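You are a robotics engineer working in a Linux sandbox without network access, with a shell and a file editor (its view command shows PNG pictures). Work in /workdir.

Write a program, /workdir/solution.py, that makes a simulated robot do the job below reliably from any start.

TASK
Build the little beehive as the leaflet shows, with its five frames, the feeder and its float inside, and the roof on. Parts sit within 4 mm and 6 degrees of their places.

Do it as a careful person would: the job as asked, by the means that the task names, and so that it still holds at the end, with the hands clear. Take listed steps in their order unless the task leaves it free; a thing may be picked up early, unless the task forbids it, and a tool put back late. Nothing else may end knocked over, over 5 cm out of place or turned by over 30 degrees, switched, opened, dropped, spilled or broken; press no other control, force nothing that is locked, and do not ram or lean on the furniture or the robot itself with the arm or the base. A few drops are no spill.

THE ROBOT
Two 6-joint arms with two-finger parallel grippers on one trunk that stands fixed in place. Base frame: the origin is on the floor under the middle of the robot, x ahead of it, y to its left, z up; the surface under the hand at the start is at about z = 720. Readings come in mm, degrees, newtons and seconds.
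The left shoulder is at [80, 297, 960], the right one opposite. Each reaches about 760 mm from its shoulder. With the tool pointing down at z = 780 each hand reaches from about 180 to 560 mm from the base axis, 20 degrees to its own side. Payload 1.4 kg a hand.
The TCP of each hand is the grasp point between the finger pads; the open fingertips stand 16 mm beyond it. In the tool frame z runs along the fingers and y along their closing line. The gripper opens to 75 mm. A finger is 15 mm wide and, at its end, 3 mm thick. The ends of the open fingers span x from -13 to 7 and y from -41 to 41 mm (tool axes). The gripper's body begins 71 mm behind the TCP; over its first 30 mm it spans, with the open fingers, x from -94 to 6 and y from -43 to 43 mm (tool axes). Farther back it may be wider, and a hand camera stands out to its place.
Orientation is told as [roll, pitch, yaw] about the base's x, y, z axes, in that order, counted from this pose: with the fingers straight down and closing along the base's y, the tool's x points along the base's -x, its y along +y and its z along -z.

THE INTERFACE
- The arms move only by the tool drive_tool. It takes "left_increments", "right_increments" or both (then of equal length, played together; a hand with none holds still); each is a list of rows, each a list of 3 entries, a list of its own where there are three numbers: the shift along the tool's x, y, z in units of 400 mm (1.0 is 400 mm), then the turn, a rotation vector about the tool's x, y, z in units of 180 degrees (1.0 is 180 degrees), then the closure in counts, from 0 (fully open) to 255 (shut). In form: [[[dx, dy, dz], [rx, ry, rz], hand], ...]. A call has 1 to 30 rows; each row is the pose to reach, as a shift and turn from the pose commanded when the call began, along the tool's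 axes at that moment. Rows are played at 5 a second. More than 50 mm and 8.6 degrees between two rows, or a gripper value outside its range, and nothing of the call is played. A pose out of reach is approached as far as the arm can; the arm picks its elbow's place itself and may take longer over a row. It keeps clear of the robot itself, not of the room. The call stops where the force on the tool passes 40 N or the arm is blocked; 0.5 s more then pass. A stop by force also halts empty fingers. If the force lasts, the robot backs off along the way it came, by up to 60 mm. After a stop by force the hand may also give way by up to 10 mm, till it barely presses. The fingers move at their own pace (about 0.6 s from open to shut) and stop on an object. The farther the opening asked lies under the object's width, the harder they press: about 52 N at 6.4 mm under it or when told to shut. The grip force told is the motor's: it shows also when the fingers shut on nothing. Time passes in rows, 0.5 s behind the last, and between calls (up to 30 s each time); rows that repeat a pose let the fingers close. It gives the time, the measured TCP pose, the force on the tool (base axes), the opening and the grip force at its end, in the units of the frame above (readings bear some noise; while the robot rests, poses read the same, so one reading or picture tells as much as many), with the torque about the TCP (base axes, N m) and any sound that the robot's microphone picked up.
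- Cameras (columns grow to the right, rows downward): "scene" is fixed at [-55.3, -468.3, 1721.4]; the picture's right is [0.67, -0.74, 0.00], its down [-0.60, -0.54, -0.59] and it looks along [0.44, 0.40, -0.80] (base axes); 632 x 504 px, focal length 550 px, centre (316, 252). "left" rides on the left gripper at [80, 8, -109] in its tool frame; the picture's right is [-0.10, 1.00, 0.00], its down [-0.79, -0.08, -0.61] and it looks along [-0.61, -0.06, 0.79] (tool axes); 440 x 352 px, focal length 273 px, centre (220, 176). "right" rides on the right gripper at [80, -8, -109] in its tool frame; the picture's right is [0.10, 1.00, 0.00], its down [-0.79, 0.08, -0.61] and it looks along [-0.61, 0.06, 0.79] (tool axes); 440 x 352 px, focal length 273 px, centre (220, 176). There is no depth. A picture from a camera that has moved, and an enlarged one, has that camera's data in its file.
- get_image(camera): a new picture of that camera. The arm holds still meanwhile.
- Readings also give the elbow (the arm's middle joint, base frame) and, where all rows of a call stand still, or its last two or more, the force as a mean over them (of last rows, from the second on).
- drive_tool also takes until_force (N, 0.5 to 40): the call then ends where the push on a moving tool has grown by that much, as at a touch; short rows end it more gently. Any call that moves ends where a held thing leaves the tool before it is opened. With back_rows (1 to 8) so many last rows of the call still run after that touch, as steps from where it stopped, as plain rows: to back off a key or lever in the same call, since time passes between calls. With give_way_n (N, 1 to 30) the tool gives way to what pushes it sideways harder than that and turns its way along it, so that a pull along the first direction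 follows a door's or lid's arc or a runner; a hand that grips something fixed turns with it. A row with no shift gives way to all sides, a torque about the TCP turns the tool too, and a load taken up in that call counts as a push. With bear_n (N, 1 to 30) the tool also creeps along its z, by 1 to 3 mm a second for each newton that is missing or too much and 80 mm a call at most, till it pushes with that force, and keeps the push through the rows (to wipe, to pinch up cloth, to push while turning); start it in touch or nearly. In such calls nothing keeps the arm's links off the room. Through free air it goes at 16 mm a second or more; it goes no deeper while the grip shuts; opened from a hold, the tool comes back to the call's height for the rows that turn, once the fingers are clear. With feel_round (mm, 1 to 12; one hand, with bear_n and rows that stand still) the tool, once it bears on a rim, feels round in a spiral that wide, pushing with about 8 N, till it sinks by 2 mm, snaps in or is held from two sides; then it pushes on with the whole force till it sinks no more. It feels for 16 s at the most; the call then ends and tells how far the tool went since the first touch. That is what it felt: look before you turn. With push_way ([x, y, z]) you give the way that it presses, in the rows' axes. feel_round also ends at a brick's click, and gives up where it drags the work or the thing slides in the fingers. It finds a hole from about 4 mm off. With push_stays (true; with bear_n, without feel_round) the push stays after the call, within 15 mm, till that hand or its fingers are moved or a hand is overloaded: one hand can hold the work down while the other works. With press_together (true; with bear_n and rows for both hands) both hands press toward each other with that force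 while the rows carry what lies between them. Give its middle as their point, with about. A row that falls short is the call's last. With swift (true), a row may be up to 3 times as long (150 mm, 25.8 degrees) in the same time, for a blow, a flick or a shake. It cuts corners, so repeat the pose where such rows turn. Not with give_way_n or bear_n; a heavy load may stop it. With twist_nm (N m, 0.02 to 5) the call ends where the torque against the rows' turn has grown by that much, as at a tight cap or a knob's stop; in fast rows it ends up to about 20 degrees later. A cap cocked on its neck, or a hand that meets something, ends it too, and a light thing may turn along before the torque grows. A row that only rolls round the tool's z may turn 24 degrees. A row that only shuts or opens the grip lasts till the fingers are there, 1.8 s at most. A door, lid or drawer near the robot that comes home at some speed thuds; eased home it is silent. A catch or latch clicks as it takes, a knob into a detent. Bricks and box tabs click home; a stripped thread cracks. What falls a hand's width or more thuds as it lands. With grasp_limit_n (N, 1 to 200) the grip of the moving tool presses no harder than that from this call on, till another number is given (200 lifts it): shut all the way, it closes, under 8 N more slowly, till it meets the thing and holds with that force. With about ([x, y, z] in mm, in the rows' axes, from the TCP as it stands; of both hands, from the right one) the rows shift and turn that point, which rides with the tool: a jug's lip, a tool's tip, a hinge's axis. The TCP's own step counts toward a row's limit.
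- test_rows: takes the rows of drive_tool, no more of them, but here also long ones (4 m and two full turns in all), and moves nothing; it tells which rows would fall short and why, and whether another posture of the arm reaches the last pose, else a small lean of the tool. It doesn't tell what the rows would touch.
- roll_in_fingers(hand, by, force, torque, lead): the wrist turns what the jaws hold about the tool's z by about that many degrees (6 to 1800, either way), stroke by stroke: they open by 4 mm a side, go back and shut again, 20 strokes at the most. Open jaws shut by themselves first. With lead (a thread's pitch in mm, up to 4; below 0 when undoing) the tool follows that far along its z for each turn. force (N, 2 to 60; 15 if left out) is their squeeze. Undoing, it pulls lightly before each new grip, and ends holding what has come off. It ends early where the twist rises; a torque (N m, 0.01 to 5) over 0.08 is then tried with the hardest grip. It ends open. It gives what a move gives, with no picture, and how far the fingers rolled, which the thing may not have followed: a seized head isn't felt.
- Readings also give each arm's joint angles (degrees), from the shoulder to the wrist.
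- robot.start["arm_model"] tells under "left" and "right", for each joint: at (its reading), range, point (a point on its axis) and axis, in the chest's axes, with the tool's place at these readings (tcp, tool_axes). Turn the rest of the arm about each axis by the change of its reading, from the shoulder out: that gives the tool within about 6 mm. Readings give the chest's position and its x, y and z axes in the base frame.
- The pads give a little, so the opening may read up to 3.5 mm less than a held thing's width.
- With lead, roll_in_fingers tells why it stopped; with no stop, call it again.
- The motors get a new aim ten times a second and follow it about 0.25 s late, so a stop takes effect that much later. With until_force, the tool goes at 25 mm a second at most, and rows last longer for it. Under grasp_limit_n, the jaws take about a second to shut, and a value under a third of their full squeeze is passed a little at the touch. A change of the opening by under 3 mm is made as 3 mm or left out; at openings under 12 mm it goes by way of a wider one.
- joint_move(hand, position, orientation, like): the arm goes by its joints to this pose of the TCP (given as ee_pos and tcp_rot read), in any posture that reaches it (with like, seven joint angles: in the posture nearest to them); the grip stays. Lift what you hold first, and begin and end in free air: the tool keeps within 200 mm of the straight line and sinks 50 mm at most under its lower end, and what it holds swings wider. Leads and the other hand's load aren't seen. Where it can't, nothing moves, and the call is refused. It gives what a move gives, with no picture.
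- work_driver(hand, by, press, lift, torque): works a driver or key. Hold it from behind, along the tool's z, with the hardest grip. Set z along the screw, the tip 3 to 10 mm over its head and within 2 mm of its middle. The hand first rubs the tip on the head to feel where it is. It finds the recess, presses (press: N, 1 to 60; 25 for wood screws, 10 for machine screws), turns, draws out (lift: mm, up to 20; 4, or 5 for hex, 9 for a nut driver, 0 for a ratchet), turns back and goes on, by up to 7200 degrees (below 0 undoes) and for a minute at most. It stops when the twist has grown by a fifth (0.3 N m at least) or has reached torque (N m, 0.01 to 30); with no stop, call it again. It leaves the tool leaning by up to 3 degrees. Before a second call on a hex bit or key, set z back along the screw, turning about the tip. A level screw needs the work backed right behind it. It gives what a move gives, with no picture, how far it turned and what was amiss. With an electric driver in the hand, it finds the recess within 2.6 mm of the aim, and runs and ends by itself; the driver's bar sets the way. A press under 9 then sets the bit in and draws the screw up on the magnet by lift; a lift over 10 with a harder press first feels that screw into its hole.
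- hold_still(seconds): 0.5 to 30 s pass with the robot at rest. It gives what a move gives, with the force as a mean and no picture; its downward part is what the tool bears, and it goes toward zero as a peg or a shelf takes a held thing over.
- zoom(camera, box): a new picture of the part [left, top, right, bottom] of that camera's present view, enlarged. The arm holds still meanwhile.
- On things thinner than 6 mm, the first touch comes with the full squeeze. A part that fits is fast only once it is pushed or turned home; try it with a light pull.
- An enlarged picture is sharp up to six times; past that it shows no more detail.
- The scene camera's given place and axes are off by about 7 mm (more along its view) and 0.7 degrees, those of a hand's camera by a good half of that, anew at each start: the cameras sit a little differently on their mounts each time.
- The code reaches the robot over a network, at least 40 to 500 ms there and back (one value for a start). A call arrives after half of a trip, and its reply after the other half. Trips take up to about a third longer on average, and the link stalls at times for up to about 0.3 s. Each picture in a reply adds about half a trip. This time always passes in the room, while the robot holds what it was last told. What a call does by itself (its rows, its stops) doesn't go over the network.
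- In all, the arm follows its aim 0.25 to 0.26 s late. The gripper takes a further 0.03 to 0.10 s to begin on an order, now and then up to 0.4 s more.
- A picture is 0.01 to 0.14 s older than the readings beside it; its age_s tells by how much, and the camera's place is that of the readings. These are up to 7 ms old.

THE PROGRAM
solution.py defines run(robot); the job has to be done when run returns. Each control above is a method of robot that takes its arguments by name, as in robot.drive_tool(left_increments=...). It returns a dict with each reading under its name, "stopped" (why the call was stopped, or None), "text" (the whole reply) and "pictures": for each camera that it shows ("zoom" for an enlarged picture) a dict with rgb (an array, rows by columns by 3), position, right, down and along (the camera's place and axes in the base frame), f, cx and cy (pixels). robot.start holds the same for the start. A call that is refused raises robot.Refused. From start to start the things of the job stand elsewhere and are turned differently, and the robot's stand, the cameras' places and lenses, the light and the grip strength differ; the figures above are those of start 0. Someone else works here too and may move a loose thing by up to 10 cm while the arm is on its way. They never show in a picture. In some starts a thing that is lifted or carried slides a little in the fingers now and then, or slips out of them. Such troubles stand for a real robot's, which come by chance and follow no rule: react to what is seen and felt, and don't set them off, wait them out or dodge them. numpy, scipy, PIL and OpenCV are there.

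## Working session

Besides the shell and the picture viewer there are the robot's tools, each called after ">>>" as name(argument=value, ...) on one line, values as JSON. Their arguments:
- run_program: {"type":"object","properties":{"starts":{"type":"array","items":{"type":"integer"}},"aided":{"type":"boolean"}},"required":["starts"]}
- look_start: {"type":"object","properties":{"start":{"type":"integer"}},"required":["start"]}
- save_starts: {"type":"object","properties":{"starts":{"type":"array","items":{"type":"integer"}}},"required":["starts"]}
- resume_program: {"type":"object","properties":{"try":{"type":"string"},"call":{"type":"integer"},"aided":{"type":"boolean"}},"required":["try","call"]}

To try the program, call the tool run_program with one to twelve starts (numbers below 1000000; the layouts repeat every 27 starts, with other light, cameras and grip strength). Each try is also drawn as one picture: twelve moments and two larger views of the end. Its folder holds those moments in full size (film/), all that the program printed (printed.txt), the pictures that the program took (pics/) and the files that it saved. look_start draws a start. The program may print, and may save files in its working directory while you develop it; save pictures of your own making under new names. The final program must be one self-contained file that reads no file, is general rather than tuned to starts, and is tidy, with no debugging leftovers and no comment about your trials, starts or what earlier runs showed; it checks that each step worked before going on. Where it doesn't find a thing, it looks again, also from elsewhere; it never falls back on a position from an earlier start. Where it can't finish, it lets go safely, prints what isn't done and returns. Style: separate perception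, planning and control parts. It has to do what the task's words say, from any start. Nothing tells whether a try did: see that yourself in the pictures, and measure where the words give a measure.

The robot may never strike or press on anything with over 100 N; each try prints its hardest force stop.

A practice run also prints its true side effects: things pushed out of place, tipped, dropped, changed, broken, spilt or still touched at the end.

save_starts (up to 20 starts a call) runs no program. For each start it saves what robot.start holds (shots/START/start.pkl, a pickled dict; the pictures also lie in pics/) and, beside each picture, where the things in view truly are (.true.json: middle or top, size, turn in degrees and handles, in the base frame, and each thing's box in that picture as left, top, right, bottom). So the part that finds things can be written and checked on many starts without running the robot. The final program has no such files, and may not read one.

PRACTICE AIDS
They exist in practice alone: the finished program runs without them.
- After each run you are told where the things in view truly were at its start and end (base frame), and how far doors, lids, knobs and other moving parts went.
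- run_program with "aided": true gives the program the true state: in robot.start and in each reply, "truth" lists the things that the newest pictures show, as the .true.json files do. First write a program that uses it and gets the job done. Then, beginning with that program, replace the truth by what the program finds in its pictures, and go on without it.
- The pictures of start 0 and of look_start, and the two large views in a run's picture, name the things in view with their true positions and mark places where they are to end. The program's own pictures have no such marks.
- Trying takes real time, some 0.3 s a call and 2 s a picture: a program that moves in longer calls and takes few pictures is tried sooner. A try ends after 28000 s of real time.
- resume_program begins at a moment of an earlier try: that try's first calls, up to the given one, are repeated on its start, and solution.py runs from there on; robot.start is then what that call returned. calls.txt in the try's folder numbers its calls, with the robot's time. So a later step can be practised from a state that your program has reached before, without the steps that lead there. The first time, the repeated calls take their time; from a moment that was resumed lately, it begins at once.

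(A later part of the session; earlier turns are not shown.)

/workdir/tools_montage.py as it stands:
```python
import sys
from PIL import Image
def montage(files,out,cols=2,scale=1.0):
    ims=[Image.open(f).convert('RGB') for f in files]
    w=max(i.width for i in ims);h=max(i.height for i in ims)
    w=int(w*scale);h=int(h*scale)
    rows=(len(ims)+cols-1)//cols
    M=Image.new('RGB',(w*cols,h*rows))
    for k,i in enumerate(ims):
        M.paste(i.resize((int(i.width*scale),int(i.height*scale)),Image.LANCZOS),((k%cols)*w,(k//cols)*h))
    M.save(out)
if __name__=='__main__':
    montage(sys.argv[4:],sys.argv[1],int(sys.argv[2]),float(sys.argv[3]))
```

>>> run_program(starts=[189,190,191,192], aided=true)

```text
start 189: the program ran to its end; ended at 447 s after 196 calls; force stops 0; side effects: none; picture: runs/049_start189/film.png
truly, at the start (base frame, mm): hive floor middle [484.0, 206.0, 785.0], turned 179.0 degrees; hive end wall middle [475.0, 580.0, 785.0], turned -90.0 degrees; hive end wall middle [475.0, 543.0, 785.0], turned -90.0 degrees; hive front wall middle [475.0, 499.0, 785.0], turned 0.0 degrees; hive back wall middle [475.0, 446.0, 785.0], turned 0.0 degrees; notched runner middle [475.0, 403.0, 743.0], turned 0.0 degrees; notched runner middle [475.0, 370.0, 743.0], turned 0.0 degrees; comb frame middle [505.0, 28.0, 774.0], turned -90.0 degrees; comb frame middle [505.0, -12.0, 774.0], turned -90.0 degrees; comb frame middle [505.0, -52.0, 774.0], turned -90.0 degrees; comb frame middle [505.0, -92.0, 774.0], turned -90.0 degrees; comb frame middle [505.0, -132.0, 774.0], turned -90.0 degrees; syrup feeder middle [505.0, -172.0, 774.0], turned -90.0 degrees; feeder float middle [348.0, -11.0, 726.0], turned -3.0 degrees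; entrance block middle [309.0, 352.0, 735.0], turned -97.0 degrees; crown board middle [557.0, 755.0, 734.0], turned 158.0 degrees
truly, at the end (base frame, mm): hive floor middle [550.0, 184.0, 785.0], turned 179.0 degrees; hive end wall middle [475.0, 580.0, 785.0], turned -90.0 degrees; hive end wall middle [475.0, 543.0, 785.0], turned -90.0 degrees; hive front wall middle [475.0, 499.0, 785.0], turned 0.0 degrees; hive back wall middle [475.0, 446.0, 785.0], turned 0.0 degrees; notched runner middle [475.0, 403.0, 743.0], turned 0.0 degrees; notched runner middle [475.0, 370.0, 743.0], turned 0.0 degrees; comb frame middle [505.0, 28.0, 774.0], turned -90.0 degrees; comb frame middle [505.0, -12.0, 774.0], turned -90.0 degrees; comb frame middle [505.0, -52.0, 774.0], turned -90.0 degrees; comb frame middle [505.0, -92.0, 774.0], turned -90.0 degrees; comb frame middle [505.0, -132.0, 774.0], turned -90.0 degrees; syrup feeder middle [505.0, -172.0, 774.0], turned -90.0 degrees; feeder float middle [348.0, -11.0, 726.0], turned -3.0 degrees; entrance block middle [292.0, 750.0, 735.0], turned 171.0 degrees; crown board middle [557.0, 755.0, 734.0], turned 158.0 degrees
done

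start 190: the program ran to its end; ended at 347 s after 144 calls; force stops 0; side effects: none; picture: runs/049_start190/film.png
truly, at the start (base frame, mm): hive floor middle [475.0, 43.0, 785.0], turned -81.0 degrees; hive end wall middle [525.0, 430.0, 785.0], turned -90.0 degrees; hive end wall middle [525.0, 393.0, 785.0], turned -90.0 degrees; hive front wall middle [525.0, 349.0, 785.0], turned 0.0 degrees; hive back wall middle [525.0, 296.0, 785.0], turned 0.0 degrees; notched runner middle [525.0, 253.0, 743.0], turned 0.0 degrees; notched runner middle [525.0, 220.0, 743.0], turned 0.0 degrees; comb frame middle [555.0, -122.0, 774.0], turned -90.0 degrees; comb frame middle [555.0, -162.0, 774.0], turned -90.0 degrees; comb frame middle [555.0, -202.0, 774.0], turned -90.0 degrees; comb frame middle [555.0, -242.0, 774.0], turned -90.0 degrees; comb frame middle [555.0, -282.0, 774.0], turned -90.0 degrees; syrup feeder middle [555.0, -322.0, 774.0], turned -90.0 degrees; feeder float middle [355.0, -189.0, 726.0], turned -141.0 degrees; entrance block middle [338.0, 241.0, 735.0], turned 118.0 degrees; crown board middle [493.0, 624.0, 734.0], turned -132.0 degrees
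truly, at the end (base frame, mm): hive floor middle [475.0, 43.0, 785.0], turned -81.0 degrees; hive end wall middle [525.0, 430.0, 785.0], turned -90.0 degrees; hive end wall middle [525.0, 393.0, 785.0], turned -90.0 degrees; hive front wall middle [525.0, 349.0, 785.0], turned 0.0 degrees; hive back wall middle [525.0, 296.0, 785.0], turned 0.0 degrees; notched runner middle [525.0, 253.0, 743.0], turned 0.0 degrees; notched runner middle [525.0, 220.0, 743.0], turned 0.0 degrees; comb frame middle [555.0, -122.0, 774.0], turned -90.0 degrees; comb frame middle [555.0, -162.0, 774.0], turned -90.0 degrees; comb frame middle [555.0, -202.0, 774.0], turned -90.0 degrees; comb frame middle [555.0, -242.0, 774.0], turned -90.0 degrees; comb frame middle [555.0, -282.0, 774.0], turned -90.0 degrees; syrup feeder middle [555.0, -322.0, 774.0], turned -90.0 degrees; feeder float middle [355.0, -189.0, 726.0], turned -141.0 degrees; entrance block middle [392.0, -355.0, 735.0], turned -139.0 degrees; crown board middle [493.0, 624.0, 734.0], turned -132.0 degrees
done

start 191: the program ran to its end; ended at 344 s after 166 calls; force stops 0; side effects: none; picture: runs/049_start191/film.png
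truly, at the start (base frame, mm): hive floor middle [441.0, 185.0, 785.0], turned 97.0 degrees; hive end wall middle [475.0, 580.0, 785.0], turned -90.0 degrees; hive end wall middle [475.0, 543.0, 785.0], turned -90.0 degrees; hive front wall middle [475.0, 500.0, 785.0], turned 0.0 degrees; hive back wall middle [475.0, 447.0, 785.0], turned 0.0 degrees; notched runner middle [475.0, 403.0, 743.0], turned 0.0 degrees; notched runner middle [475.0, 370.0, 743.0], turned 0.0 degrees; comb frame middle [505.0, 28.0, 774.0], turned -90.0 degrees; comb frame middle [505.0, -12.0, 774.0], turned -90.0 degrees; comb frame middle [505.0, -52.0, 774.0], turned -90.0 degrees; comb frame middle [505.0, -92.0, 774.0], turned -90.0 degrees; comb frame middle [505.0, -132.0, 774.0], turned -90.0 degrees; syrup feeder middle [505.0, -172.0, 774.0], turned -90.0 degrees; feeder float middle [291.0, -266.0, 726.0], turned 158.0 degrees; entrance block middle [291.0, 600.0, 735.0], turned 76.0 degrees; crown board middle [513.0, 765.0, 734.0], turned 152.0 degrees
truly, at the end (base frame, mm): hive floor middle [441.0, 185.0, 785.0], turned 97.0 degrees; hive end wall middle [475.0, 580.0, 785.0], turned -90.0 degrees; hive end wall middle [475.0, 543.0, 785.0], turned -90.0 degrees; hive front wall middle [475.0, 500.0, 785.0], turned 0.0 degrees; hive back wall middle [475.0, 447.0, 785.0], turned 0.0 degrees; notched runner middle [475.0, 403.0, 743.0], turned 0.0 degrees; notched runner middle [475.0, 370.0, 743.0], turned 0.0 degrees; comb frame middle [505.0, 28.0, 774.0], turned -90.0 degrees; comb frame middle [505.0, -12.0, 774.0], turned -90.0 degrees; comb frame middle [505.0, -52.0, 774.0], turned -90.0 degrees; comb frame middle [505.0, -92.0, 774.0], turned -90.0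 degrees; comb frame middle [505.0, -132.0, 774.0], turned -90.0 degrees; syrup feeder middle [505.0, -172.0, 774.0], turned -90.0 degrees; feeder float middle [291.0, -266.0, 726.0], turned 158.0 degrees; entrance block middle [293.0, 699.0, 735.0], turned -101.0 degrees; crown board middle [513.0, 765.0, 734.0], turned 152.0 degrees
done

start 192: the program ran to its end; ended at 321 s after 145 calls; force stops 0; side effects: none; picture: runs/049_start192/film.png
truly, at the start (base frame, mm): hive floor middle [409.0, 161.0, 785.0], turned 170.0 degrees; hive end wall middle [425.0, 530.0, 785.0], turned -90.0 degrees; hive end wall middle [425.0, 493.0, 785.0], turned -90.0 degrees; hive front wall middle [425.0, 449.0, 785.0], turned 0.0 degrees; hive back wall middle [425.0, 396.0, 785.0], turned 0.0 degrees; notched runner middle [425.0, 353.0, 743.0], turned 0.0 degrees; notched runner middle [425.0, 320.0, 743.0], turned 0.0 degrees; comb frame middle [455.0, -22.0, 774.0], turned -90.0 degrees; comb frame middle [455.0, -62.0, 774.0], turned -90.0 degrees; comb frame middle [455.0, -102.0, 774.0], turned -90.0 degrees; comb frame middle [455.0, -142.0, 774.0], turned -90.0 degrees; comb frame middle [455.0, -182.0, 774.0], turned -90.0 degrees; syrup feeder middle [455.0, -222.0, 774.0], turned -90.0 degrees; feeder float middle [277.0, -261.0, 726.0], turned 108.0 degrees; entrance block middle [230.0, 275.0, 735.0], turned 112.0 degrees; crown board middle [573.0, 744.0, 734.0], turned -155.0 degrees
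truly, at the end (base frame, mm): hive floor middle [409.0, 161.0, 785.0], turned 170.0 degrees; hive end wall middle [425.0, 530.0, 785.0], turned -90.0 degrees; hive end wall middle [425.0, 493.0, 785.0], turned -90.0 degrees; hive front wall middle [425.0, 449.0, 785.0], turned 0.0 degrees; hive back wall middle [425.0, 396.0, 785.0], turned 0.0 degrees; notched runner middle [425.0, 353.0, 743.0], turned 0.0 degrees; notched runner middle [425.0, 320.0, 743.0], turned 0.0 degrees; comb frame middle [455.0, -22.0, 774.0], turned -90.0 degrees; comb frame middle [455.0, -62.0, 774.0], turned -90.0 degrees; comb frame middle [455.0, -102.0, 774.0], turned -90.0 degrees; comb frame middle [455.0, -142.0, 774.0], turned -90.0 degrees; comb frame middle [455.0, -182.0, 774.0], turned -90.0 degrees; syrup feeder middle [455.0, -222.0, 774.0], turned -90.0 degrees; feeder float middle [277.0, -261.0, 726.0], turned 108.0 degrees; entrance block middle [294.0, 752.0, 735.0], turned 46.0 degrees; crown board middle [573.0, 744.0, 734.0], turned -155.0 degrees
done
```

```bash
cd /workdir/dev; for s in 189 190 191 192; do echo == $s; grep "NOTE\|turn\|PRINT\|!!\|in hand" ../runs/049_start$s/log.txt | cut -c1-200; OMP_NUM_THREADS=1 python3 tl.py 49.$s "cork" 60 300 base; OMP_NUM_THREADS=1 python3 tl.py 49.$s "entrance" 60 300 base; done
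```

```text
== 189
73 NOTE topple cork left
85 in hand 32.2 1.3 0.1 1.1 0.1 0.5 0.0
112 NOTE after cork 17.0 17.0 24.0 245.9 -196.5 720.0 0.0 -0.0 -0.8 []
112 NOTE topple entrance block left
122 in hand 11.2 -1.2 0.0 0.2 -0.0 -0.1 0.0
133 turn entrance block left 63 15.0 6.0 80.0 288.8 725.0 720.0 0.0 0.0 112.0
144 in hand 29.0 -0.1 0.0 0.1 0.1 -0.4 -0.1
153 turn entrance block left 308 15.0 6.0 80.0 288.8 675.0 720.0 0.0 0.0 -98.9
164 in hand 11.2 -2.1 -0.1 0.5 -0.2 0.4 -0.0
174 turn entrance block left 396 40.0 6.0 30.0 288.8 750.0 720.0 0.0 0.0 -9.6
183 in hand 11.5 0.5 0.1 1.1 -0.1 0.1 0.1
192 NOTE after entrance block 40.0 6.0 30.0 291.3 750.4 720.0 0.0 -0.0 170.7 [([292.0, 750.0, 735.0], 171.0, 0)]
49.189 68:(317 80 732 y24 t0) 103:(250 -194 736 y-19 t58)
49.189 61:(309 352 735 y83 t0) 122:(308 344 772 y83 t0) 130:(295 501 726 y82 t90) 144:(300 511 760 y82 t90) 146:(290 724 801 y-53 t90) 150:(291 726 760 y22 t90) 164:(291 727 795 y70 t90) 167:(292 674 798 y-37 t90) 171:(290 673 760 y81 t90) 183:(285 646 783 y8 t90) 185:(290 750 776 y-10 t1) 189:(292 750 735 y-9 t0)
== 190
51 NOTE topple cork None
51 NOTE topple entrance block right
65 in hand 11.4 1.7 0.2 0.9 0.0 1.0 -0.3
79 turn entrance block right 27 15.0 6.0 80.0 410.0 -350.0 720.0 0.0 0.0 42.7
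89 in hand 11.3 -1.3 0.3 0.9 0.1 0.2 0.0
99 turn entrance block right 99 15.0 6.0 80.0 309.9 -350.0 720.0 0.0 0.0 -107.8
110 in hand 11.4 0.1 0.1 1.4 -0.3 0.1 -0.0
120 turn entrance block right 36 40.0 6.0 30.0 384.9 -350.0 720.0 0.0 0.0 41.4
129 in hand 11.4 0.2 -0.0 1.6 0.2 0.1 0.0
140 NOTE after entrance block 40.0 6.0 30.0 387.6 -350.2 720.0 -0.0 0.0 41.3 [([392.0, -355.0, 735.0], -139.0, 0)]
49.190
49.190 60:(338 241 735 y-62 t0) 65:(338 218 766 y-63 t12) 72:(332 -319 735 y73 t180) 89:(326 -343 765 y72 t180) 92:(413 -357 797 y83 t90) 96:(416 -353 760 y-48 t90) 110:(417 -353 798 y-32 t90) 113:(313 -352 798 y-37 t90) 117:(315 -355 760 y-18 t90) 129:(310 -376 793 y9 t91) 132:(385 -356 777 y41 t0) 136:(392 -355 735 y41 t0)
== 191
50 NOTE topple cork left
60 in hand 32.5 1.5 0.3 -0.8 0.2 0.6 -0.0
70 NOTE after cork 17.0 17.0 24.0 275.3 -75.8 720.0 0.0 -0.0 -3.9 []
70 NOTE topple entrance block left
80 in hand 11.2 -0.8 0.2 -0.6 0.3 0.4 0.1
90 turn entrance block left 117 40.0 15.0 12.0 292.0 450.0 720.0 0.0 0.0 -69.4
99 in hand 28.8 0.2 0.2 -0.2 0.0 0.0 0.3
108 turn entrance block left 65 15.0 6.0 80.0 292.0 700.0 720.0 0.0 0.0 110.7
117 in hand 29.1 -5.4 0.1 -4.9 -0.3 -5.2 0.4
126 turn entrance block left 99 15.0 6.0 80.0 292.0 650.0 720.0 0.0 0.0 169.2
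135 in hand 11.5 0.1 -0.4 -1.0 -0.2 0.1 -0.1
144 turn entrance block left 27 40.0 6.0 30.0 292.0 700.0 720.0 0.0 0.0 79.6
153 in hand 11.2 -1.3 -0.2 0.0 0.4 0.3 0.0
162 NOTE after entrance block 40.0 6.0 30.0 294.4 701.3 720.0 -0.0 -0.0 79.3 [([293.0, 699.0, 735.0], -101.0, 0)]
49.191
49.191 60:(291 600 735 y76 t0) 80:(287 583 769 y77 t0) 87:(273 701 726 y21 t90) 99:(270 699 761 y21 t90) 101:(292 451 768 y-68 t90) 105:(291 448 726 y-69 t90) 117:(285 441 762 y-43 t90) 119:(293 700 799 y19 t90) 123:(294 699 760 y20 t90) 135:(294 700 795 y7 t90) 137:(288 648 797 y27 t90) 141:(291 649 760 y-11 t90) 153:(268 653 787 y83 t90) 155:(290 698 774 y80 t1) 159:(293 699 735 y79 t0)
== 192
52 NOTE topple cork None
52 NOTE topple entrance block left
61 in hand 11.2 0.3 -0.1 1.1 -0.0 -0.0 -0.0
78 turn entrance block left 108 40.0 15.0 12.0 313.0 650.0 720.0 0.0 0.0 166.4
88 in hand 28.9 0.9 0.0 -1.2 -0.0 0.1 -0.1
97 turn entrance block left 36 15.0 6.0 80.0 288.0 700.0 720.0 0.0 0.0 136.4
110 in hand 29.2 -0.8 0.0 1.5 0.1 0.2 -0.1
119 turn entrance block left 38 40.0 6.0 30.0 288.0 750.0 720.0 0.0 0.0 46.1
132 in hand 11.6 2.2 -0.2 -0.1 -0.0 -2.8 -0.1
141 NOTE after entrance block 40.0 6.0 30.0 288.7 750.9 720.0 -0.0 -0.0 45.8 [([294.0, 752.0, 735.0], 46.0, 0)]
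49.192 71:(224 -64 732 y-82 t0)
49.192 61:(230 274 774 y-68 t1) 69:(319 703 726 y-73 t90) 88:(318 700 761 y-73 t90) 90:(318 649 762 y-14 t89) 94:(319 651 726 y-13 t90) 110:(299 656 756 y-14 t90) 112:(292 704 799 y-29 t91) 116:(294 703 760 y46 t90) 132:(275 713 790 y-10 t91) 134:(291 751 774 y46 t3) 138:(294 752 735 y46 t0)
```

```bash
cd /workdir/dev; grep "rest cork" ../runs/049_start189/log.txt | tail -14; grep "rest cork" ../runs/049_start191/log.txt | tail -14; grep -n "cork" ../runs/049_start189/looks.txt | tail -5;  grep -n "cork" ../runs/049_start191/looks.txt | tail -5; cat t41.py; ls ../runs/049_start189/pics | tail -60 | head -30
```

```text
109 rest cork 17.0 17.0 24.0 0.81 0.80/29 251.0 -191.4 720.0 -0.0 0.0 -169.4
109 rest cork 17.0 17.0 24.0 0.81 0.76/30 250.9 -191.6 720.0 -0.0 0.0 3.1
112 rest cork 17.0 17.0 24.0 0.79 0.73/71 245.9 -196.5 720.0 0.0 -0.0 -0.8
112 rest cork 17.0 17.0 24.0 0.79 0.73/71 245.9 -196.5 720.0 0.0 -0.0 -0.8
112 rest cork 17.0 17.0 24.0 0.79 0.73/71 245.9 -196.5 720.0 0.0 -0.0 -0.8
112 rest cork 17.0 17.0 24.0 0.77 0.73/71 245.9 -196.5 720.0 0.0 -0.0 -0.8
112 rest cork 12.0 17.0 34.0 0.65 0.69/52 248.8 -195.2 720.0 0.0 0.0 -138.0
112 rest cork 12.0 17.0 34.0 0.65 0.57/75 243.9 -199.1 720.0 0.0 -0.0 40.7
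112 rest cork 12.0 17.0 34.0 0.64 0.71/54 248.8 -195.7 720.0 -0.0 0.0 -143.8
112 rest cork 12.0 17.0 34.0 0.61 0.69/58 248.5 -194.8 720.0 0.0 0.0 -129.1
112 rest cork 17.0 17.0 24.0 0.74 0.67/67 251.5 -192.6 720.0 0.0 -0.0 83.2
112 rest cork 17.0 17.0 24.0 0.74 0.68/65 251.8 -192.8 720.0 0.0 -0.0 168.8
112 rest cork 17.0 17.0 24.0 0.74 0.69/66 251.9 -192.7 720.0 -0.0 0.0 -105.3
112 rest cork 17.0 17.0 24.0 0.74 0.68/63 251.7 -193.1 720.0 0.0 -0.0 81.4
67 rest cork 17.0 17.0 24.0 0.77 0.80/12 274.6 -73.5 720.0 -0.0 -0.0 124.7
67 rest cork 17.0 17.0 24.0 0.77 0.77/13 276.6 -75.1 720.0 -0.0 0.0 -145.0
70 rest cork 17.0 17.0 24.0 0.66 0.79/47 275.3 -75.8 720.0 0.0 -0.0 -3.9
70 rest cork 17.0 17.0 24.0 0.66 0.79/47 275.3 -75.8 720.0 0.0 -0.0 -3.9
70 rest cork 17.0 17.0 24.0 0.66 0.79/47 275.3 -75.8 720.0 0.0 -0.0 -3.9
70 rest cork 17.0 17.0 24.0 0.65 0.79/47 275.3 -75.8 720.0 0.0 -0.0 -3.9
70 rest cork 12.0 17.0 34.0 0.65 0.66/66 273.1 -79.5 720.0 -0.0 0.0 58.9
70 rest cork 12.0 17.0 34.0 0.65 0.66/66 273.1 -79.5 720.0 -0.0 0.0 58.9
70 rest cork 12.0 17.0 34.0 0.64 0.65/64 273.1 -79.5 720.0 -0.0 0.0 58.6
70 rest cork 12.0 17.0 34.0 0.63 0.59/59 271.5 -78.6 720.0 -0.0 0.0 37.2
70 rest cork 17.0 17.0 24.0 0.63 0.61/56 278.1 -69.7 720.0 -0.0 0.0 38.1
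70 rest cork 17.0 17.0 24.0 0.63 0.60/55 278.5 -70.3 720.0 0.0 -0.0 128.6
70 rest cork 17.0 17.0 24.0 0.63 0.60/50 278.4 -69.4 720.0 -0.0 -0.0 -145.5
70 rest cork 17.0 17.0 24.0 0.63 0.57/54 278.0 -69.8 720.0 -0.0 0.0 32.7
76:77 left camera 273 frame rack:0.90/9 floor:0.00/6 float:0.79/19 cork:0.84/39
79:80 left camera 273 floor:0.00/33 float:0.90/6 cork:0.81/45
81:82 left camera 273 floor:0.00/36 cork:0.78/46
84:85 left camera 273 floor:0.00/18 float:0.84/31 cork:0.84/34
110:111 right camera 273 wall rack:0.91/7 front wall:0.60/11 end wall 2:0.75/15 frame rack:0.92/27 frame 1:0.70/18 frame 2:0.82/24 frame 3:0.67/33 frame 4:0.68/42 frame 5:0.68/53 feeder:0.62/25 roof:0.92/119 entrance block:0.88/18 float:0.92/14 cork:0.84/20
53:54 left camera 273 float:0.87/16 cork:0.86/43
56:57 left camera 273 cork:0.83/50
59:60 left camera 273 cork:0.77/43
68:69 right camera 273 wall rack:0.74/17 back wall:0.74/65 front wall:0.23/6 runner rack:0.82/11 runner 1:0.46/8 runner 2:0.66/12 frame rack:0.87/43 frame 1:0.57/10 frame 2:0.58/31 frame 3:0.77/52 frame 4:0.69/59 frame 5:0.70/63 feeder:0.71/63 floor:0.79/142 roof:0.88/24 cork:0.62/12
85:87 scene camera 523 wall rack:0.77/31 back wall:0.81/109 front wall:0.61/98 end wall 1:0.83/23 end wall 2:0.92/29 runner rack:0.86/24 runner 1:0.81/38 runner 2:0.73/39 frame rack:0.73/35 frame 1:0.83/44 frame 2:0.87/50 frame 3:0.84/51 frame 4:0.88/49 frame 5:0.84/50 feeder:0.75/45 floor:0.87/137 roof:0.80/157 crown board:0.87/79 float:0.90/21 cork:0.74/13
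import pickle,sys,cv2,numpy as np
from lab import folder
class V(pickle.Unpickler):
    def persistent_load(s,p): return p
def pics(run,want):
    o=open(folder(run)+'/ops.bin','rb');out={}
    while True:
        try: n,cls,name,a,k,truth=V(o).load()
        except EOFError: return out
        if name in('explain','choose'):
            for j,p in enumerate(a[0]):
                m=n-len(a[0])+1+j
                if m in want: out[m]=cv2.imdecode(np.frombuffer(p[2],np.uint8),1)
if __name__=='__main__':
    P=pics('46.167',{108,110,119,121,130,133,139,742,745,748})
    ims=[cv2.resize(P[k][90:230,150:300],None,fx=3,fy=3,interpolation=cv2.INTER_CUBIC) for k in sorted(P)][:9]
    cv2.imwrite('/workdir/v/a.png',np.vstack([np.hstack(ims[i:i+3]) for i in (0,3,6)])[...,::-1]);print(sorted(P))
140_zoom.json
140_zoom.png
145_left.json
145_left.png
148_left.json
148_left.png
151_left.json
151_left.png
160_scene.json
160_scene.png
162_left.json
162_left.png
163_zoom.json
163_zoom.png
166_left.json
166_left.png
169_left.json
169_left.png
171_left.json
171_left.png
175_left.json
175_left.png
177_left.json
177_left.png
181_left.json
181_left.png
184_left.json
184_left.png
185_zoom.json
185_zoom.png
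```

```bash
cd /workdir; ls runs/049_start189/pics/*zoom.png runs/049_start191/pics/*zoom.png | head -20; python3 tools_montage.py v/a.png 4 1 $(ls runs/049_start189/pics/*zoom.png | head -2) $(ls runs/049_start191/pics/*zoom.png | head -2) $(ls runs/048_start167/pics/*zoom.png | tail -1) $(ls runs/047_start167/pics/*zoom.png | head -2)
```

```text
runs/049_start189/pics/140_zoom.png
runs/049_start189/pics/163_zoom.png
runs/049_start189/pics/185_zoom.png
runs/049_start189/pics/207_zoom.png
runs/049_start189/pics/227_zoom.png
runs/049_start191/pics/091_zoom.png
runs/049_start191/pics/115_zoom.png
runs/049_start191/pics/135_zoom.png
runs/049_start191/pics/155_zoom.png
runs/049_start191/pics/175_zoom.png
runs/049_start191/pics/195_zoom.png
```

View /workdir/v/a.png

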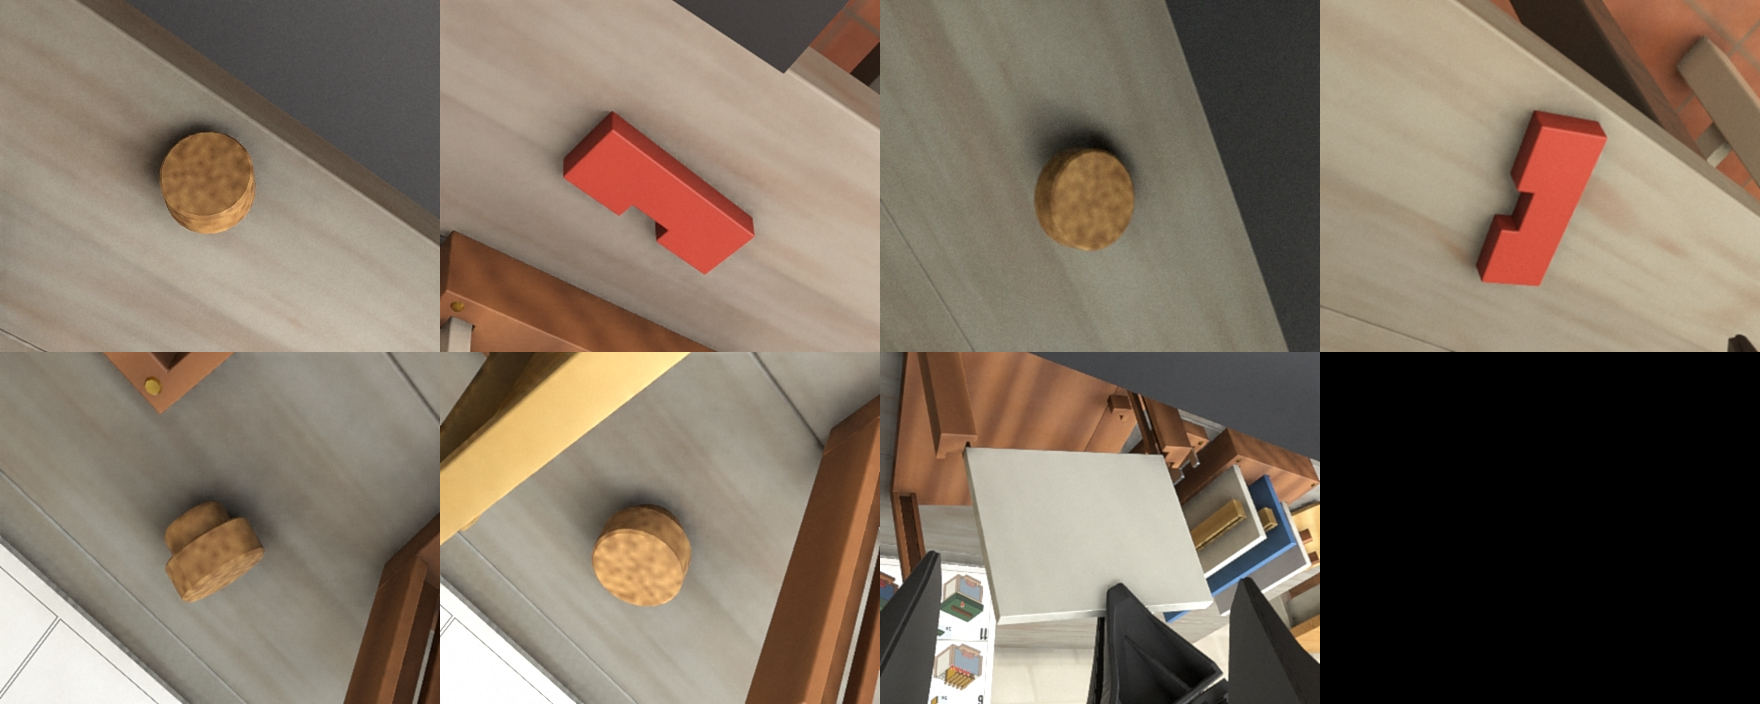

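```bash
cd /workdir; cat src/m4_track.py; grep -n "\.low\b\|\.high\b" src/*.py
```

```text
from m3_belief import *

# ======================================================================================
# Perception 2: tracking. The shapes' edges are laid over a picture, matched to edges of the
# right colours, and the belief is corrected by what is left between them.
# ======================================================================================


def colour_features(rgb):
    r, g, b = np.moveaxis(np.log(rgb.astype(np.float32) + 12), -1, 0)
    return np.stack([r - g, b - g, (r + g + b) / 3], -1)


def sample(image, uv):
    flat = (uv.reshape(len(uv), -1, 2) - 0.5).astype(np.float32)
    values = cv2.remap(image, flat[..., 0], flat[..., 1], cv2.INTER_LINEAR, borderMode=cv2.BORDER_REPLICATE)
    return values.reshape(uv.shape[:-1] + image.shape[2:])


def cast(shapes, origin, rays):
    """For each ray: how far it gets, which shape it hits (-1: none), the material, and 1 if a side face."""
    depth = np.where(rays[:, 2] < -1e-3, (TABLE - 2 - origin[2]) / np.minimum(rays[:, 2], -1e-3), 1e5)
    owner, material, side = np.full(len(rays), -1), np.zeros(len(rays), int), np.zeros(len(rays), int)
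    for k, (shape, T) in enumerate(shapes):
        start, inverse = (origin - T[:3, 3]) @ T[:3, :3], 1 / (T[:3, :3].T @ rays.T + 1e-12)
        a, b = (shape.bounds - start)[..., None] * inverse
        leave = np.maximum(a, b).min(0)
        near = np.nonzero((np.minimum(a, b).max(0) < np.minimum(leave, depth)) & (leave > 0))[0]
        if not len(near):
            continue
        a, b = ((corner - start).T[..., None] * inverse[:, None, near] for corner in (shape.low, shape.high))
        enter = np.minimum(a, b)
        reach = enter.max(0)
        reach[(reach > np.maximum(a, b).min(0)) | (reach < 0)] = 1e9
        box, column = reach.argmin(0), np.arange(len(near))
        closer = reach[box, column] < depth[near]
        hit, box, column = near[closer], box[closer], column[closer]
        depth[hit], owner[hit], material[hit] = reach[box, column], k, shape.material[box]
        side[hit] = np.abs(T[2, enter[:, box, column].argmax(0)]) < 0.6
    return depth, owner, material, side


class Picture:
    """A picture with its camera, which may be shrunk for coarse work."""

    def __init__(self, camera, rgb, focal, centre, table_colour):
        self.camera, self.rgb, self.focal, self.centre = camera, rgb, focal, np.array(centre, float)
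        self.size = np.array(rgb.shape[1::-1])
        self.table_colour = table_colour
        self.smooth = cv2.GaussianBlur(rgb.astype(np.float32), (0, 0), 0.7)

    def shrunk(self, factor):
        width, height = self.size // factor
        small = cv2.resize(self.rgb[:height * factor, :width * factor], (width, height), interpolation=cv2.INTER_AREA)
        return self if factor == 1 else Picture(self.camera, small, self.focal / factor, self.centre / factor, self.table_colour)

    def colours(self, uv):
        return colour_features(sample(self.smooth, uv)) - self.table_colour

    def project(self, points):
        local = moved(inv(self.camera.pose), points)
        depth = np.maximum(local[..., 2], 1e-3)
        return self.centre + self.focal * local[..., :2] / depth[..., None], depth

    def inside(self, uv, margin=0):
        return ((uv > margin) & (uv < self.size - margin)).all(-1)

    def rays(self, uv):
        """Rays through pixels, scaled so that the way along them is the depth."""
        return np.c_[(uv - self.centre) / self.focal, np.ones(len(uv))] @ self.camera.pose[:3, :3].T

    def cast(self, shapes, uv):
        return cast(shapes, self.camera.pose[:3, 3], self.rays(uv))

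    def pixels(self, spacing, low=(0, 0), high=None):
        high = self.size if high is None else high
        return np.stack(np.meshgrid(*(np.arange(a + spacing / 2, b, spacing) for a, b in zip(low, high))), -1)


def colour_misfit(colours, material, side):
    """Squared distance in hue from a material, in units of its spread, which is wider in the shade.

    Gloss changes how rich a colour shows, so some of that is forgiven.
    """
    expected = COLOUR[material, side]
    hue = expected[..., :2]
    richness = np.clip((colours[..., :2] * hue).sum(-1) / ((hue ** 2).sum(-1) + 1e-6), 0.8, 1.35)
    shade = 1 + 1.6 * np.maximum(np.minimum(expected[..., 2], -0.5) - 0.15 - colours[..., 2], 0)
    return ((colours[..., :2] - richness[..., None] * hue) ** 2).sum(-1) / (COLOUR_SPREAD[material] * shade) ** 2


def likeness(colours, material):
    """From 0 to 1: how well each colour suits a material, in the light or in the shade."""
    misfit = np.minimum(colour_misfit(colours, material, 0), colour_misfit(colours, material, 1))
    top, side = COLOUR[material, :, 2]
    misfit += (np.maximum(np.maximum(colours[..., 2] - top - 0.2, side - 0.45 - colours[..., 2]), 0) / 0.15) ** 2
    return 1 / (1 + 0.04 * np.exp(np.minimum(misfit, 40) / 2))


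class Edges:
    """The edge samples that should show in a picture, and the edges found across each of them."""

    SPACING, ASIDE, REACH = 5.0, 1.8, 13

    def __init__(self, picture, things, shapes):
        self.picture = picture
        columns = [self._samples(k, thing) for k, thing in enumerate(things)]
        self.thing, self.edge, self.points, self.uv, self.depth, self.normal = (np.concatenate(c) for c in zip(*columns))
        self.keep(picture.cast(shapes, self.uv)[0] > self.depth - 1.2)
        sides = [picture.cast(shapes, self.uv + sign * self.ASIDE * self.normal) for sign in (-1, 1)]
        owner, self.material, self.side = (np.stack([s[k] for s in sides], 1) for k in (1, 2, 3))
        contrast = np.diff(COLOUR[self.material, self.side], axis=1)[:, 0]
        self.keep((owner == self.thing[:, None]).any(1) & (self.material != MATERIAL["robot"]).all(1)
                  & ((np.abs(contrast).max(1) > 0.12) | (owner < 0).any(1)))
        if len(self.uv):
            self._find_candidates()

    def keep(self, mask):
        for name, value in vars(self).items():
            if isinstance(value, np.ndarray):
                setattr(self, name, value[mask])

    def _samples(self, k, thing):
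        shape, T = thing.shape, thing.pose
        points = moved(T, shape.points)
        uv, depth = self.picture.project(points)
        along = self.picture.project(points + SAMPLE_STEP * shape.along @ T[:3, :3].T)[0] - uv
        length = np.linalg.norm(along, axis=1) + 1e-9
        shown = (depth > 30) & self.picture.inside(uv, 5) & (points[:, 2] > TABLE + 2)
        chosen = shown & (np.diff(np.cumsum(np.minimum(length, self.SPACING) * shown) // self.SPACING, prepend=0) > 0)
        normal = (along / length[:, None])[:, ::-1] * [1, -1]
        return np.full(chosen.sum(), k), (shape.edge + 1000 * k)[chosen], points[chosen], uv[chosen], depth[chosen], normal[chosen]

    def _find_candidates(self):
        """Across each sample: where the picture has edges, and how well the colours on both sides fit."""
        across = np.arange(-self.REACH - 2, self.REACH + 2.1, 0.5)
        along = self.normal[:, ::-1] * [-1, 1]
        uv = self.uv[:, None] + across[:, None] * self.normal[:, None]
        profile = sum(sample(self.picture.smooth, uv + d * along[:, None]) for d in (-1.5, 0, 1.5)) / 3
        slope = np.linalg.norm(profile[:, 2:] - profile[:, :-2], axis=2)
        before, middle, after = slope[:, 2:-4], slope[:, 3:-3], slope[:, 4:-2]
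        strength = middle / (profile[:, 4:-4].mean(2) + 25)
        peak = (middle > before) & (middle >= after) & (strength > 0.025)
        self.offsets = across[4:-4] + 0.25 * (before - after) / np.minimum(before - 2 * middle + after, -1e-6) * peak
        colours = colour_features(profile) - self.picture.table_colour
        both = colours[:, :-8], colours[:, 8:]
        fit = peak * np.minimum(strength / 0.07, 1)
        for k, colour in enumerate(both):
            material, side = self.material[:, k, None], self.side[:, k, None]
            fit = fit * np.maximum(np.exp(-colour_misfit(colour, material, side) / 5), np.where(material == 0, 0.3, 0.01))
        expected = np.diff(COLOUR[self.material, self.side][..., 2], axis=1)
        self.fit = fit * np.maximum(np.exp(-((both[1] - both[0])[..., 2] - expected) ** 2 / 0.5), 0.15)

    def gradient(self):
        """How each sample moves across its edge (pixels) with a twist of its thing in the base frame."""
        C, picture = self.picture.camera.pose, self.picture
        local = np.c_[self.normal * picture.focal, -((self.uv - picture.centre) * self.normal).sum(1)]
        way = local / self.depth[:, None] @ C[:3, :3].T
        return np.c_[way, np.cross(self.points, way)]

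    def match(self, expected, window):
        """The likeliest offset of each sample's edge near the expected one, and the trust in it."""
        weights = self.fit * np.exp(-0.5 * ((self.offsets - expected[:, None]) / window[:, None]) ** 2)
        total = weights.sum(1)
        return (weights * self.offsets).sum(1) / (total + 1e-9), total / (total + 0.06)


class View:
    """One picture's part in a round of fitting: its edge samples as linear functions of the belief."""

    SHAPE_ERROR = 0.2

    def __init__(self, belief, picture, things, others, widest):
        self.edges = edges = Edges(picture, things, [(thing.shape, thing.pose) for thing in things] + others)
        shown, column = np.unique(edges.thing, return_inverse=True)
        self.D = np.concatenate([belief.relative(things[k], picture.camera) for k in shown] + [np.zeros((0, len(belief.cov)))])
        self.A = np.zeros((len(edges.uv), len(self.D)))
        np.put_along_axis(self.A, 6 * column[:, None] + np.arange(6), edges.gradient(), 1)
        vague = np.sqrt(np.maximum(((self.A @ (self.D @ belief.cov @ self.D.T)) * self.A).sum(1), 0))
        blur = self.SHAPE_ERROR * picture.focal / edges.depth
        self.least = np.hypot(0.72, blur)
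        self.window = np.maximum(np.clip(1.5 * vague + 1, 1, min(widest, 7)), self.least)
        self.shared = (0.25 ** 2 + blur ** 2) / 2

    def pull(self, twists, trust):
        """The information and the pull of the edges that match once the things have moved by these twists."""
        offsets, matched = self.edges.match(self.A @ twists, self.window)
        variance = self.window ** 2 / 2 + np.bincount(self.edges.edge, matched)[self.edges.edge] * self.shared
        weighted = self.A.T * (trust[self.edges.thing] * matched / variance)
        self.window = np.maximum(self.window * 0.76, self.least)
        return weighted @ self.A, weighted @ offsets

    def tally(self, twists, count):
        """For each thing: how many samples found their edge, and how many there are."""
        matched = self.edges.match(self.A @ twists, np.maximum(self.window, 1.15 * self.least))[1]
        return np.bincount(self.edges.thing, matched, count), np.bincount(self.edges.thing, minlength=count)


class Fit:
    """Corrects the belief by pictures: from shrunk ones and wide windows, where it is vague, down to the full ones."""

    def __init__(self, belief, pictures, ignored=()):
        self.belief, self.pictures, self.things = belief, pictures, belief.known()
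        self.others = belief.robot_shapes()
        self.trust = np.array([thing not in ignored for thing in self.things])
        self.change, self.gain = np.zeros(len(belief.cov)), None
        self.found, self.count = np.zeros((2, len(pictures), len(self.things)))
        reach = np.array([self._vagueness(picture) for picture in pictures])
        for _ in range(6 if self.things else 0):
            factor = np.clip(np.ceil(reach / 6), 1, 4).astype(int)
            last = reach.max() < 1.6 and self.gain is not None
            self._round([picture.shrunk(f) for picture, f in zip(pictures, factor)], reach / factor)
            reach = np.minimum(reach / 2.2, np.where(factor == 1, 1.5, 6.0 * (factor - 1)))
            if last or self.gain is None:
                break
        if self.gain is not None:
            D, K = self.gain
            B = belief.cov @ D.T
            belief.cov -= B @ ((K + K.T) / 2) @ B.T
        for k, j in zip(*np.nonzero(self.count)):
            if self.things[j].name in SMALL:
                self.found[k, j] *= self._filled(pictures[k], j)

    def _filled(self, picture, j):
        """From 0 to 1: whether a small thing's colour fills its outline and ends there, since its few edges could be anything's."""
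        thing = self.things[j]
        outline = picture.project(thing.corners)[0]
        margin = 0.25 * np.ptp(outline, axis=0).min() + 3
        low, high = np.clip([outline.min(0) - margin, outline.max(0) + margin], 0, picture.size)
        spacing = max(1.0, np.sqrt(np.prod(high - low)) / 40)
        pixels = picture.pixels(spacing, low, high)
        if pixels.size < 50:
            return 1.0
        owner = picture.cast([(other.shape, other.pose) for other in self.things] + self.others, pixels.reshape(-1, 2))[1].reshape(pixels.shape[:2])
        away = spacing * cv2.distanceTransform((owner != j).astype(np.uint8), cv2.DIST_L2, 3)
        alike = likeness(picture.colours(pixels), thing.shape.material[0])
        inside, around = alike[owner == j], alike[(owner < 0) & (away > 2) & (away < margin) & (thing.parent is None)]
        return np.clip((inside.sum() + 1) / (len(inside) + 1) - 2 * around.sum() / (len(around) + 1), 0, 0.4) / 0.4

    def _vagueness(self, picture):
        """How far (pixels) the vaguest thing in view may show from where it is believed to be."""
        worst = 0.0
        for thing in self.things:
            middle = thing.middle
            uv, depth = picture.project(middle)
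            if picture.inside(uv, -60) and depth > 30:
                A = picture.camera.pose[:3, :2].T @ adjoint(shift(*-middle))[:3] @ self.belief.relative(thing, picture.camera)
                worst = max(worst, np.sqrt(np.diag(A @ self.belief.cov @ A.T).max()) * picture.focal / depth)
        return 1.5 * worst + 1

    def _round(self, pictures, widest):
        views = {k: View(self.belief, picture, self.things, self.others, widest[k]) for k, picture in enumerate(pictures)}
        views = {k: view for k, view in views.items() if len(view.A) >= 6}
        if not views:
            return
        D = np.concatenate([view.D for view in views.values()])
        S, cuts = D @ self.belief.cov @ D.T, np.cumsum([len(view.D) for view in views.values()])[:-1]
        done, twists = D @ self.change, np.zeros(len(D))
        for _ in range(9):
            blocks, pulls = zip(*(view.pull(part, self.trust) for view, part in zip(views.values(), np.split(twists, cuts))))
            H = linalg.block_diag(*blocks)
            system = np.eye(len(D)) + H @ S
            pull = np.linalg.solve(system, np.concatenate(pulls) + H @ done)
            twists = S @ pull - done
        for (k, view), part in zip(views.items(), np.split(twists, cuts)):
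            self.found[k], self.count[k] = view.tally(part, len(self.things))
        change = self.belief.cov @ (D.T @ pull)
        self.belief.correct(change - self.change)
        self.change, self.gain = change, (D, np.linalg.solve(system, H))

    def seen(self, things, pictures=slice(None)):
        """The share of these things' edge samples that found an edge, and how many there were."""
        chosen = [thing in things for thing in self.things]
        count = self.count[pictures, chosen].sum()
        return self.found[pictures, chosen].sum() / max(count, 1), count

    def evidence(self, things):
        """Edges found count for these things' poses, edges missed against them."""
        share, count = self.seen(things)
        return (share - 0.55) * count

    def shows(self, things):
        share, count = self.seen(things)
        return count >= 10 and share >= 0.5

    def denies(self, things):
        """Whether the things are missing in the pictures as a whole, and no single picture shows them clearly."""
        share, count = self.seen(things)
        singles = [self.seen(things, k) for k in range(len(self.pictures))]
        return count >= 10 and share < 0.5 and not any(count >= 80 and share > 0.65 for share, count in singles)
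src/m2_shapes.py:36:        self.low, self.high = corners.min(2), corners.max(2)
src/m2_shapes.py:38:        self.bounds = np.array([self.low.min(0), self.high.max(0)])
src/m2_shapes.py:56:        for low, high in zip(self.low, self.high):
src/m2_shapes.py:68:        out = np.maximum(self.low - points[:, None], points[:, None] - self.high)
src/m2_shapes.py:149:    boxes = [(*zip(a, b), material) for a, b, material in zip(moved(T, shape.low), moved(T, shape.high), materials)]
src/m4_track.py:31:        a, b = ((corner - start).T[..., None] * inverse[:, None, near] for corner in (shape.low, shape.high))
src/m6_plan.py:10:    for low, high in zip(shape.low, shape.high):
src/m6_plan.py:69:    behind = max([0] + [thing.corners[:, 0].max() + 10 - rack.pose[0, 3] - BACKDROP.low[0, 0] for thing in small])
src/m8_site.py:27:    return max(PLATFORM_FRONT + 10, x + BENCH_FRONT), x + BACKDROP.low[0, 0]
src/m8_site.py:106:                hit = near[((local[near, :, None] > shape.low - 12) & (local[near, :, None] < shape.high + 12)).all(3).any((1, 2))]
```

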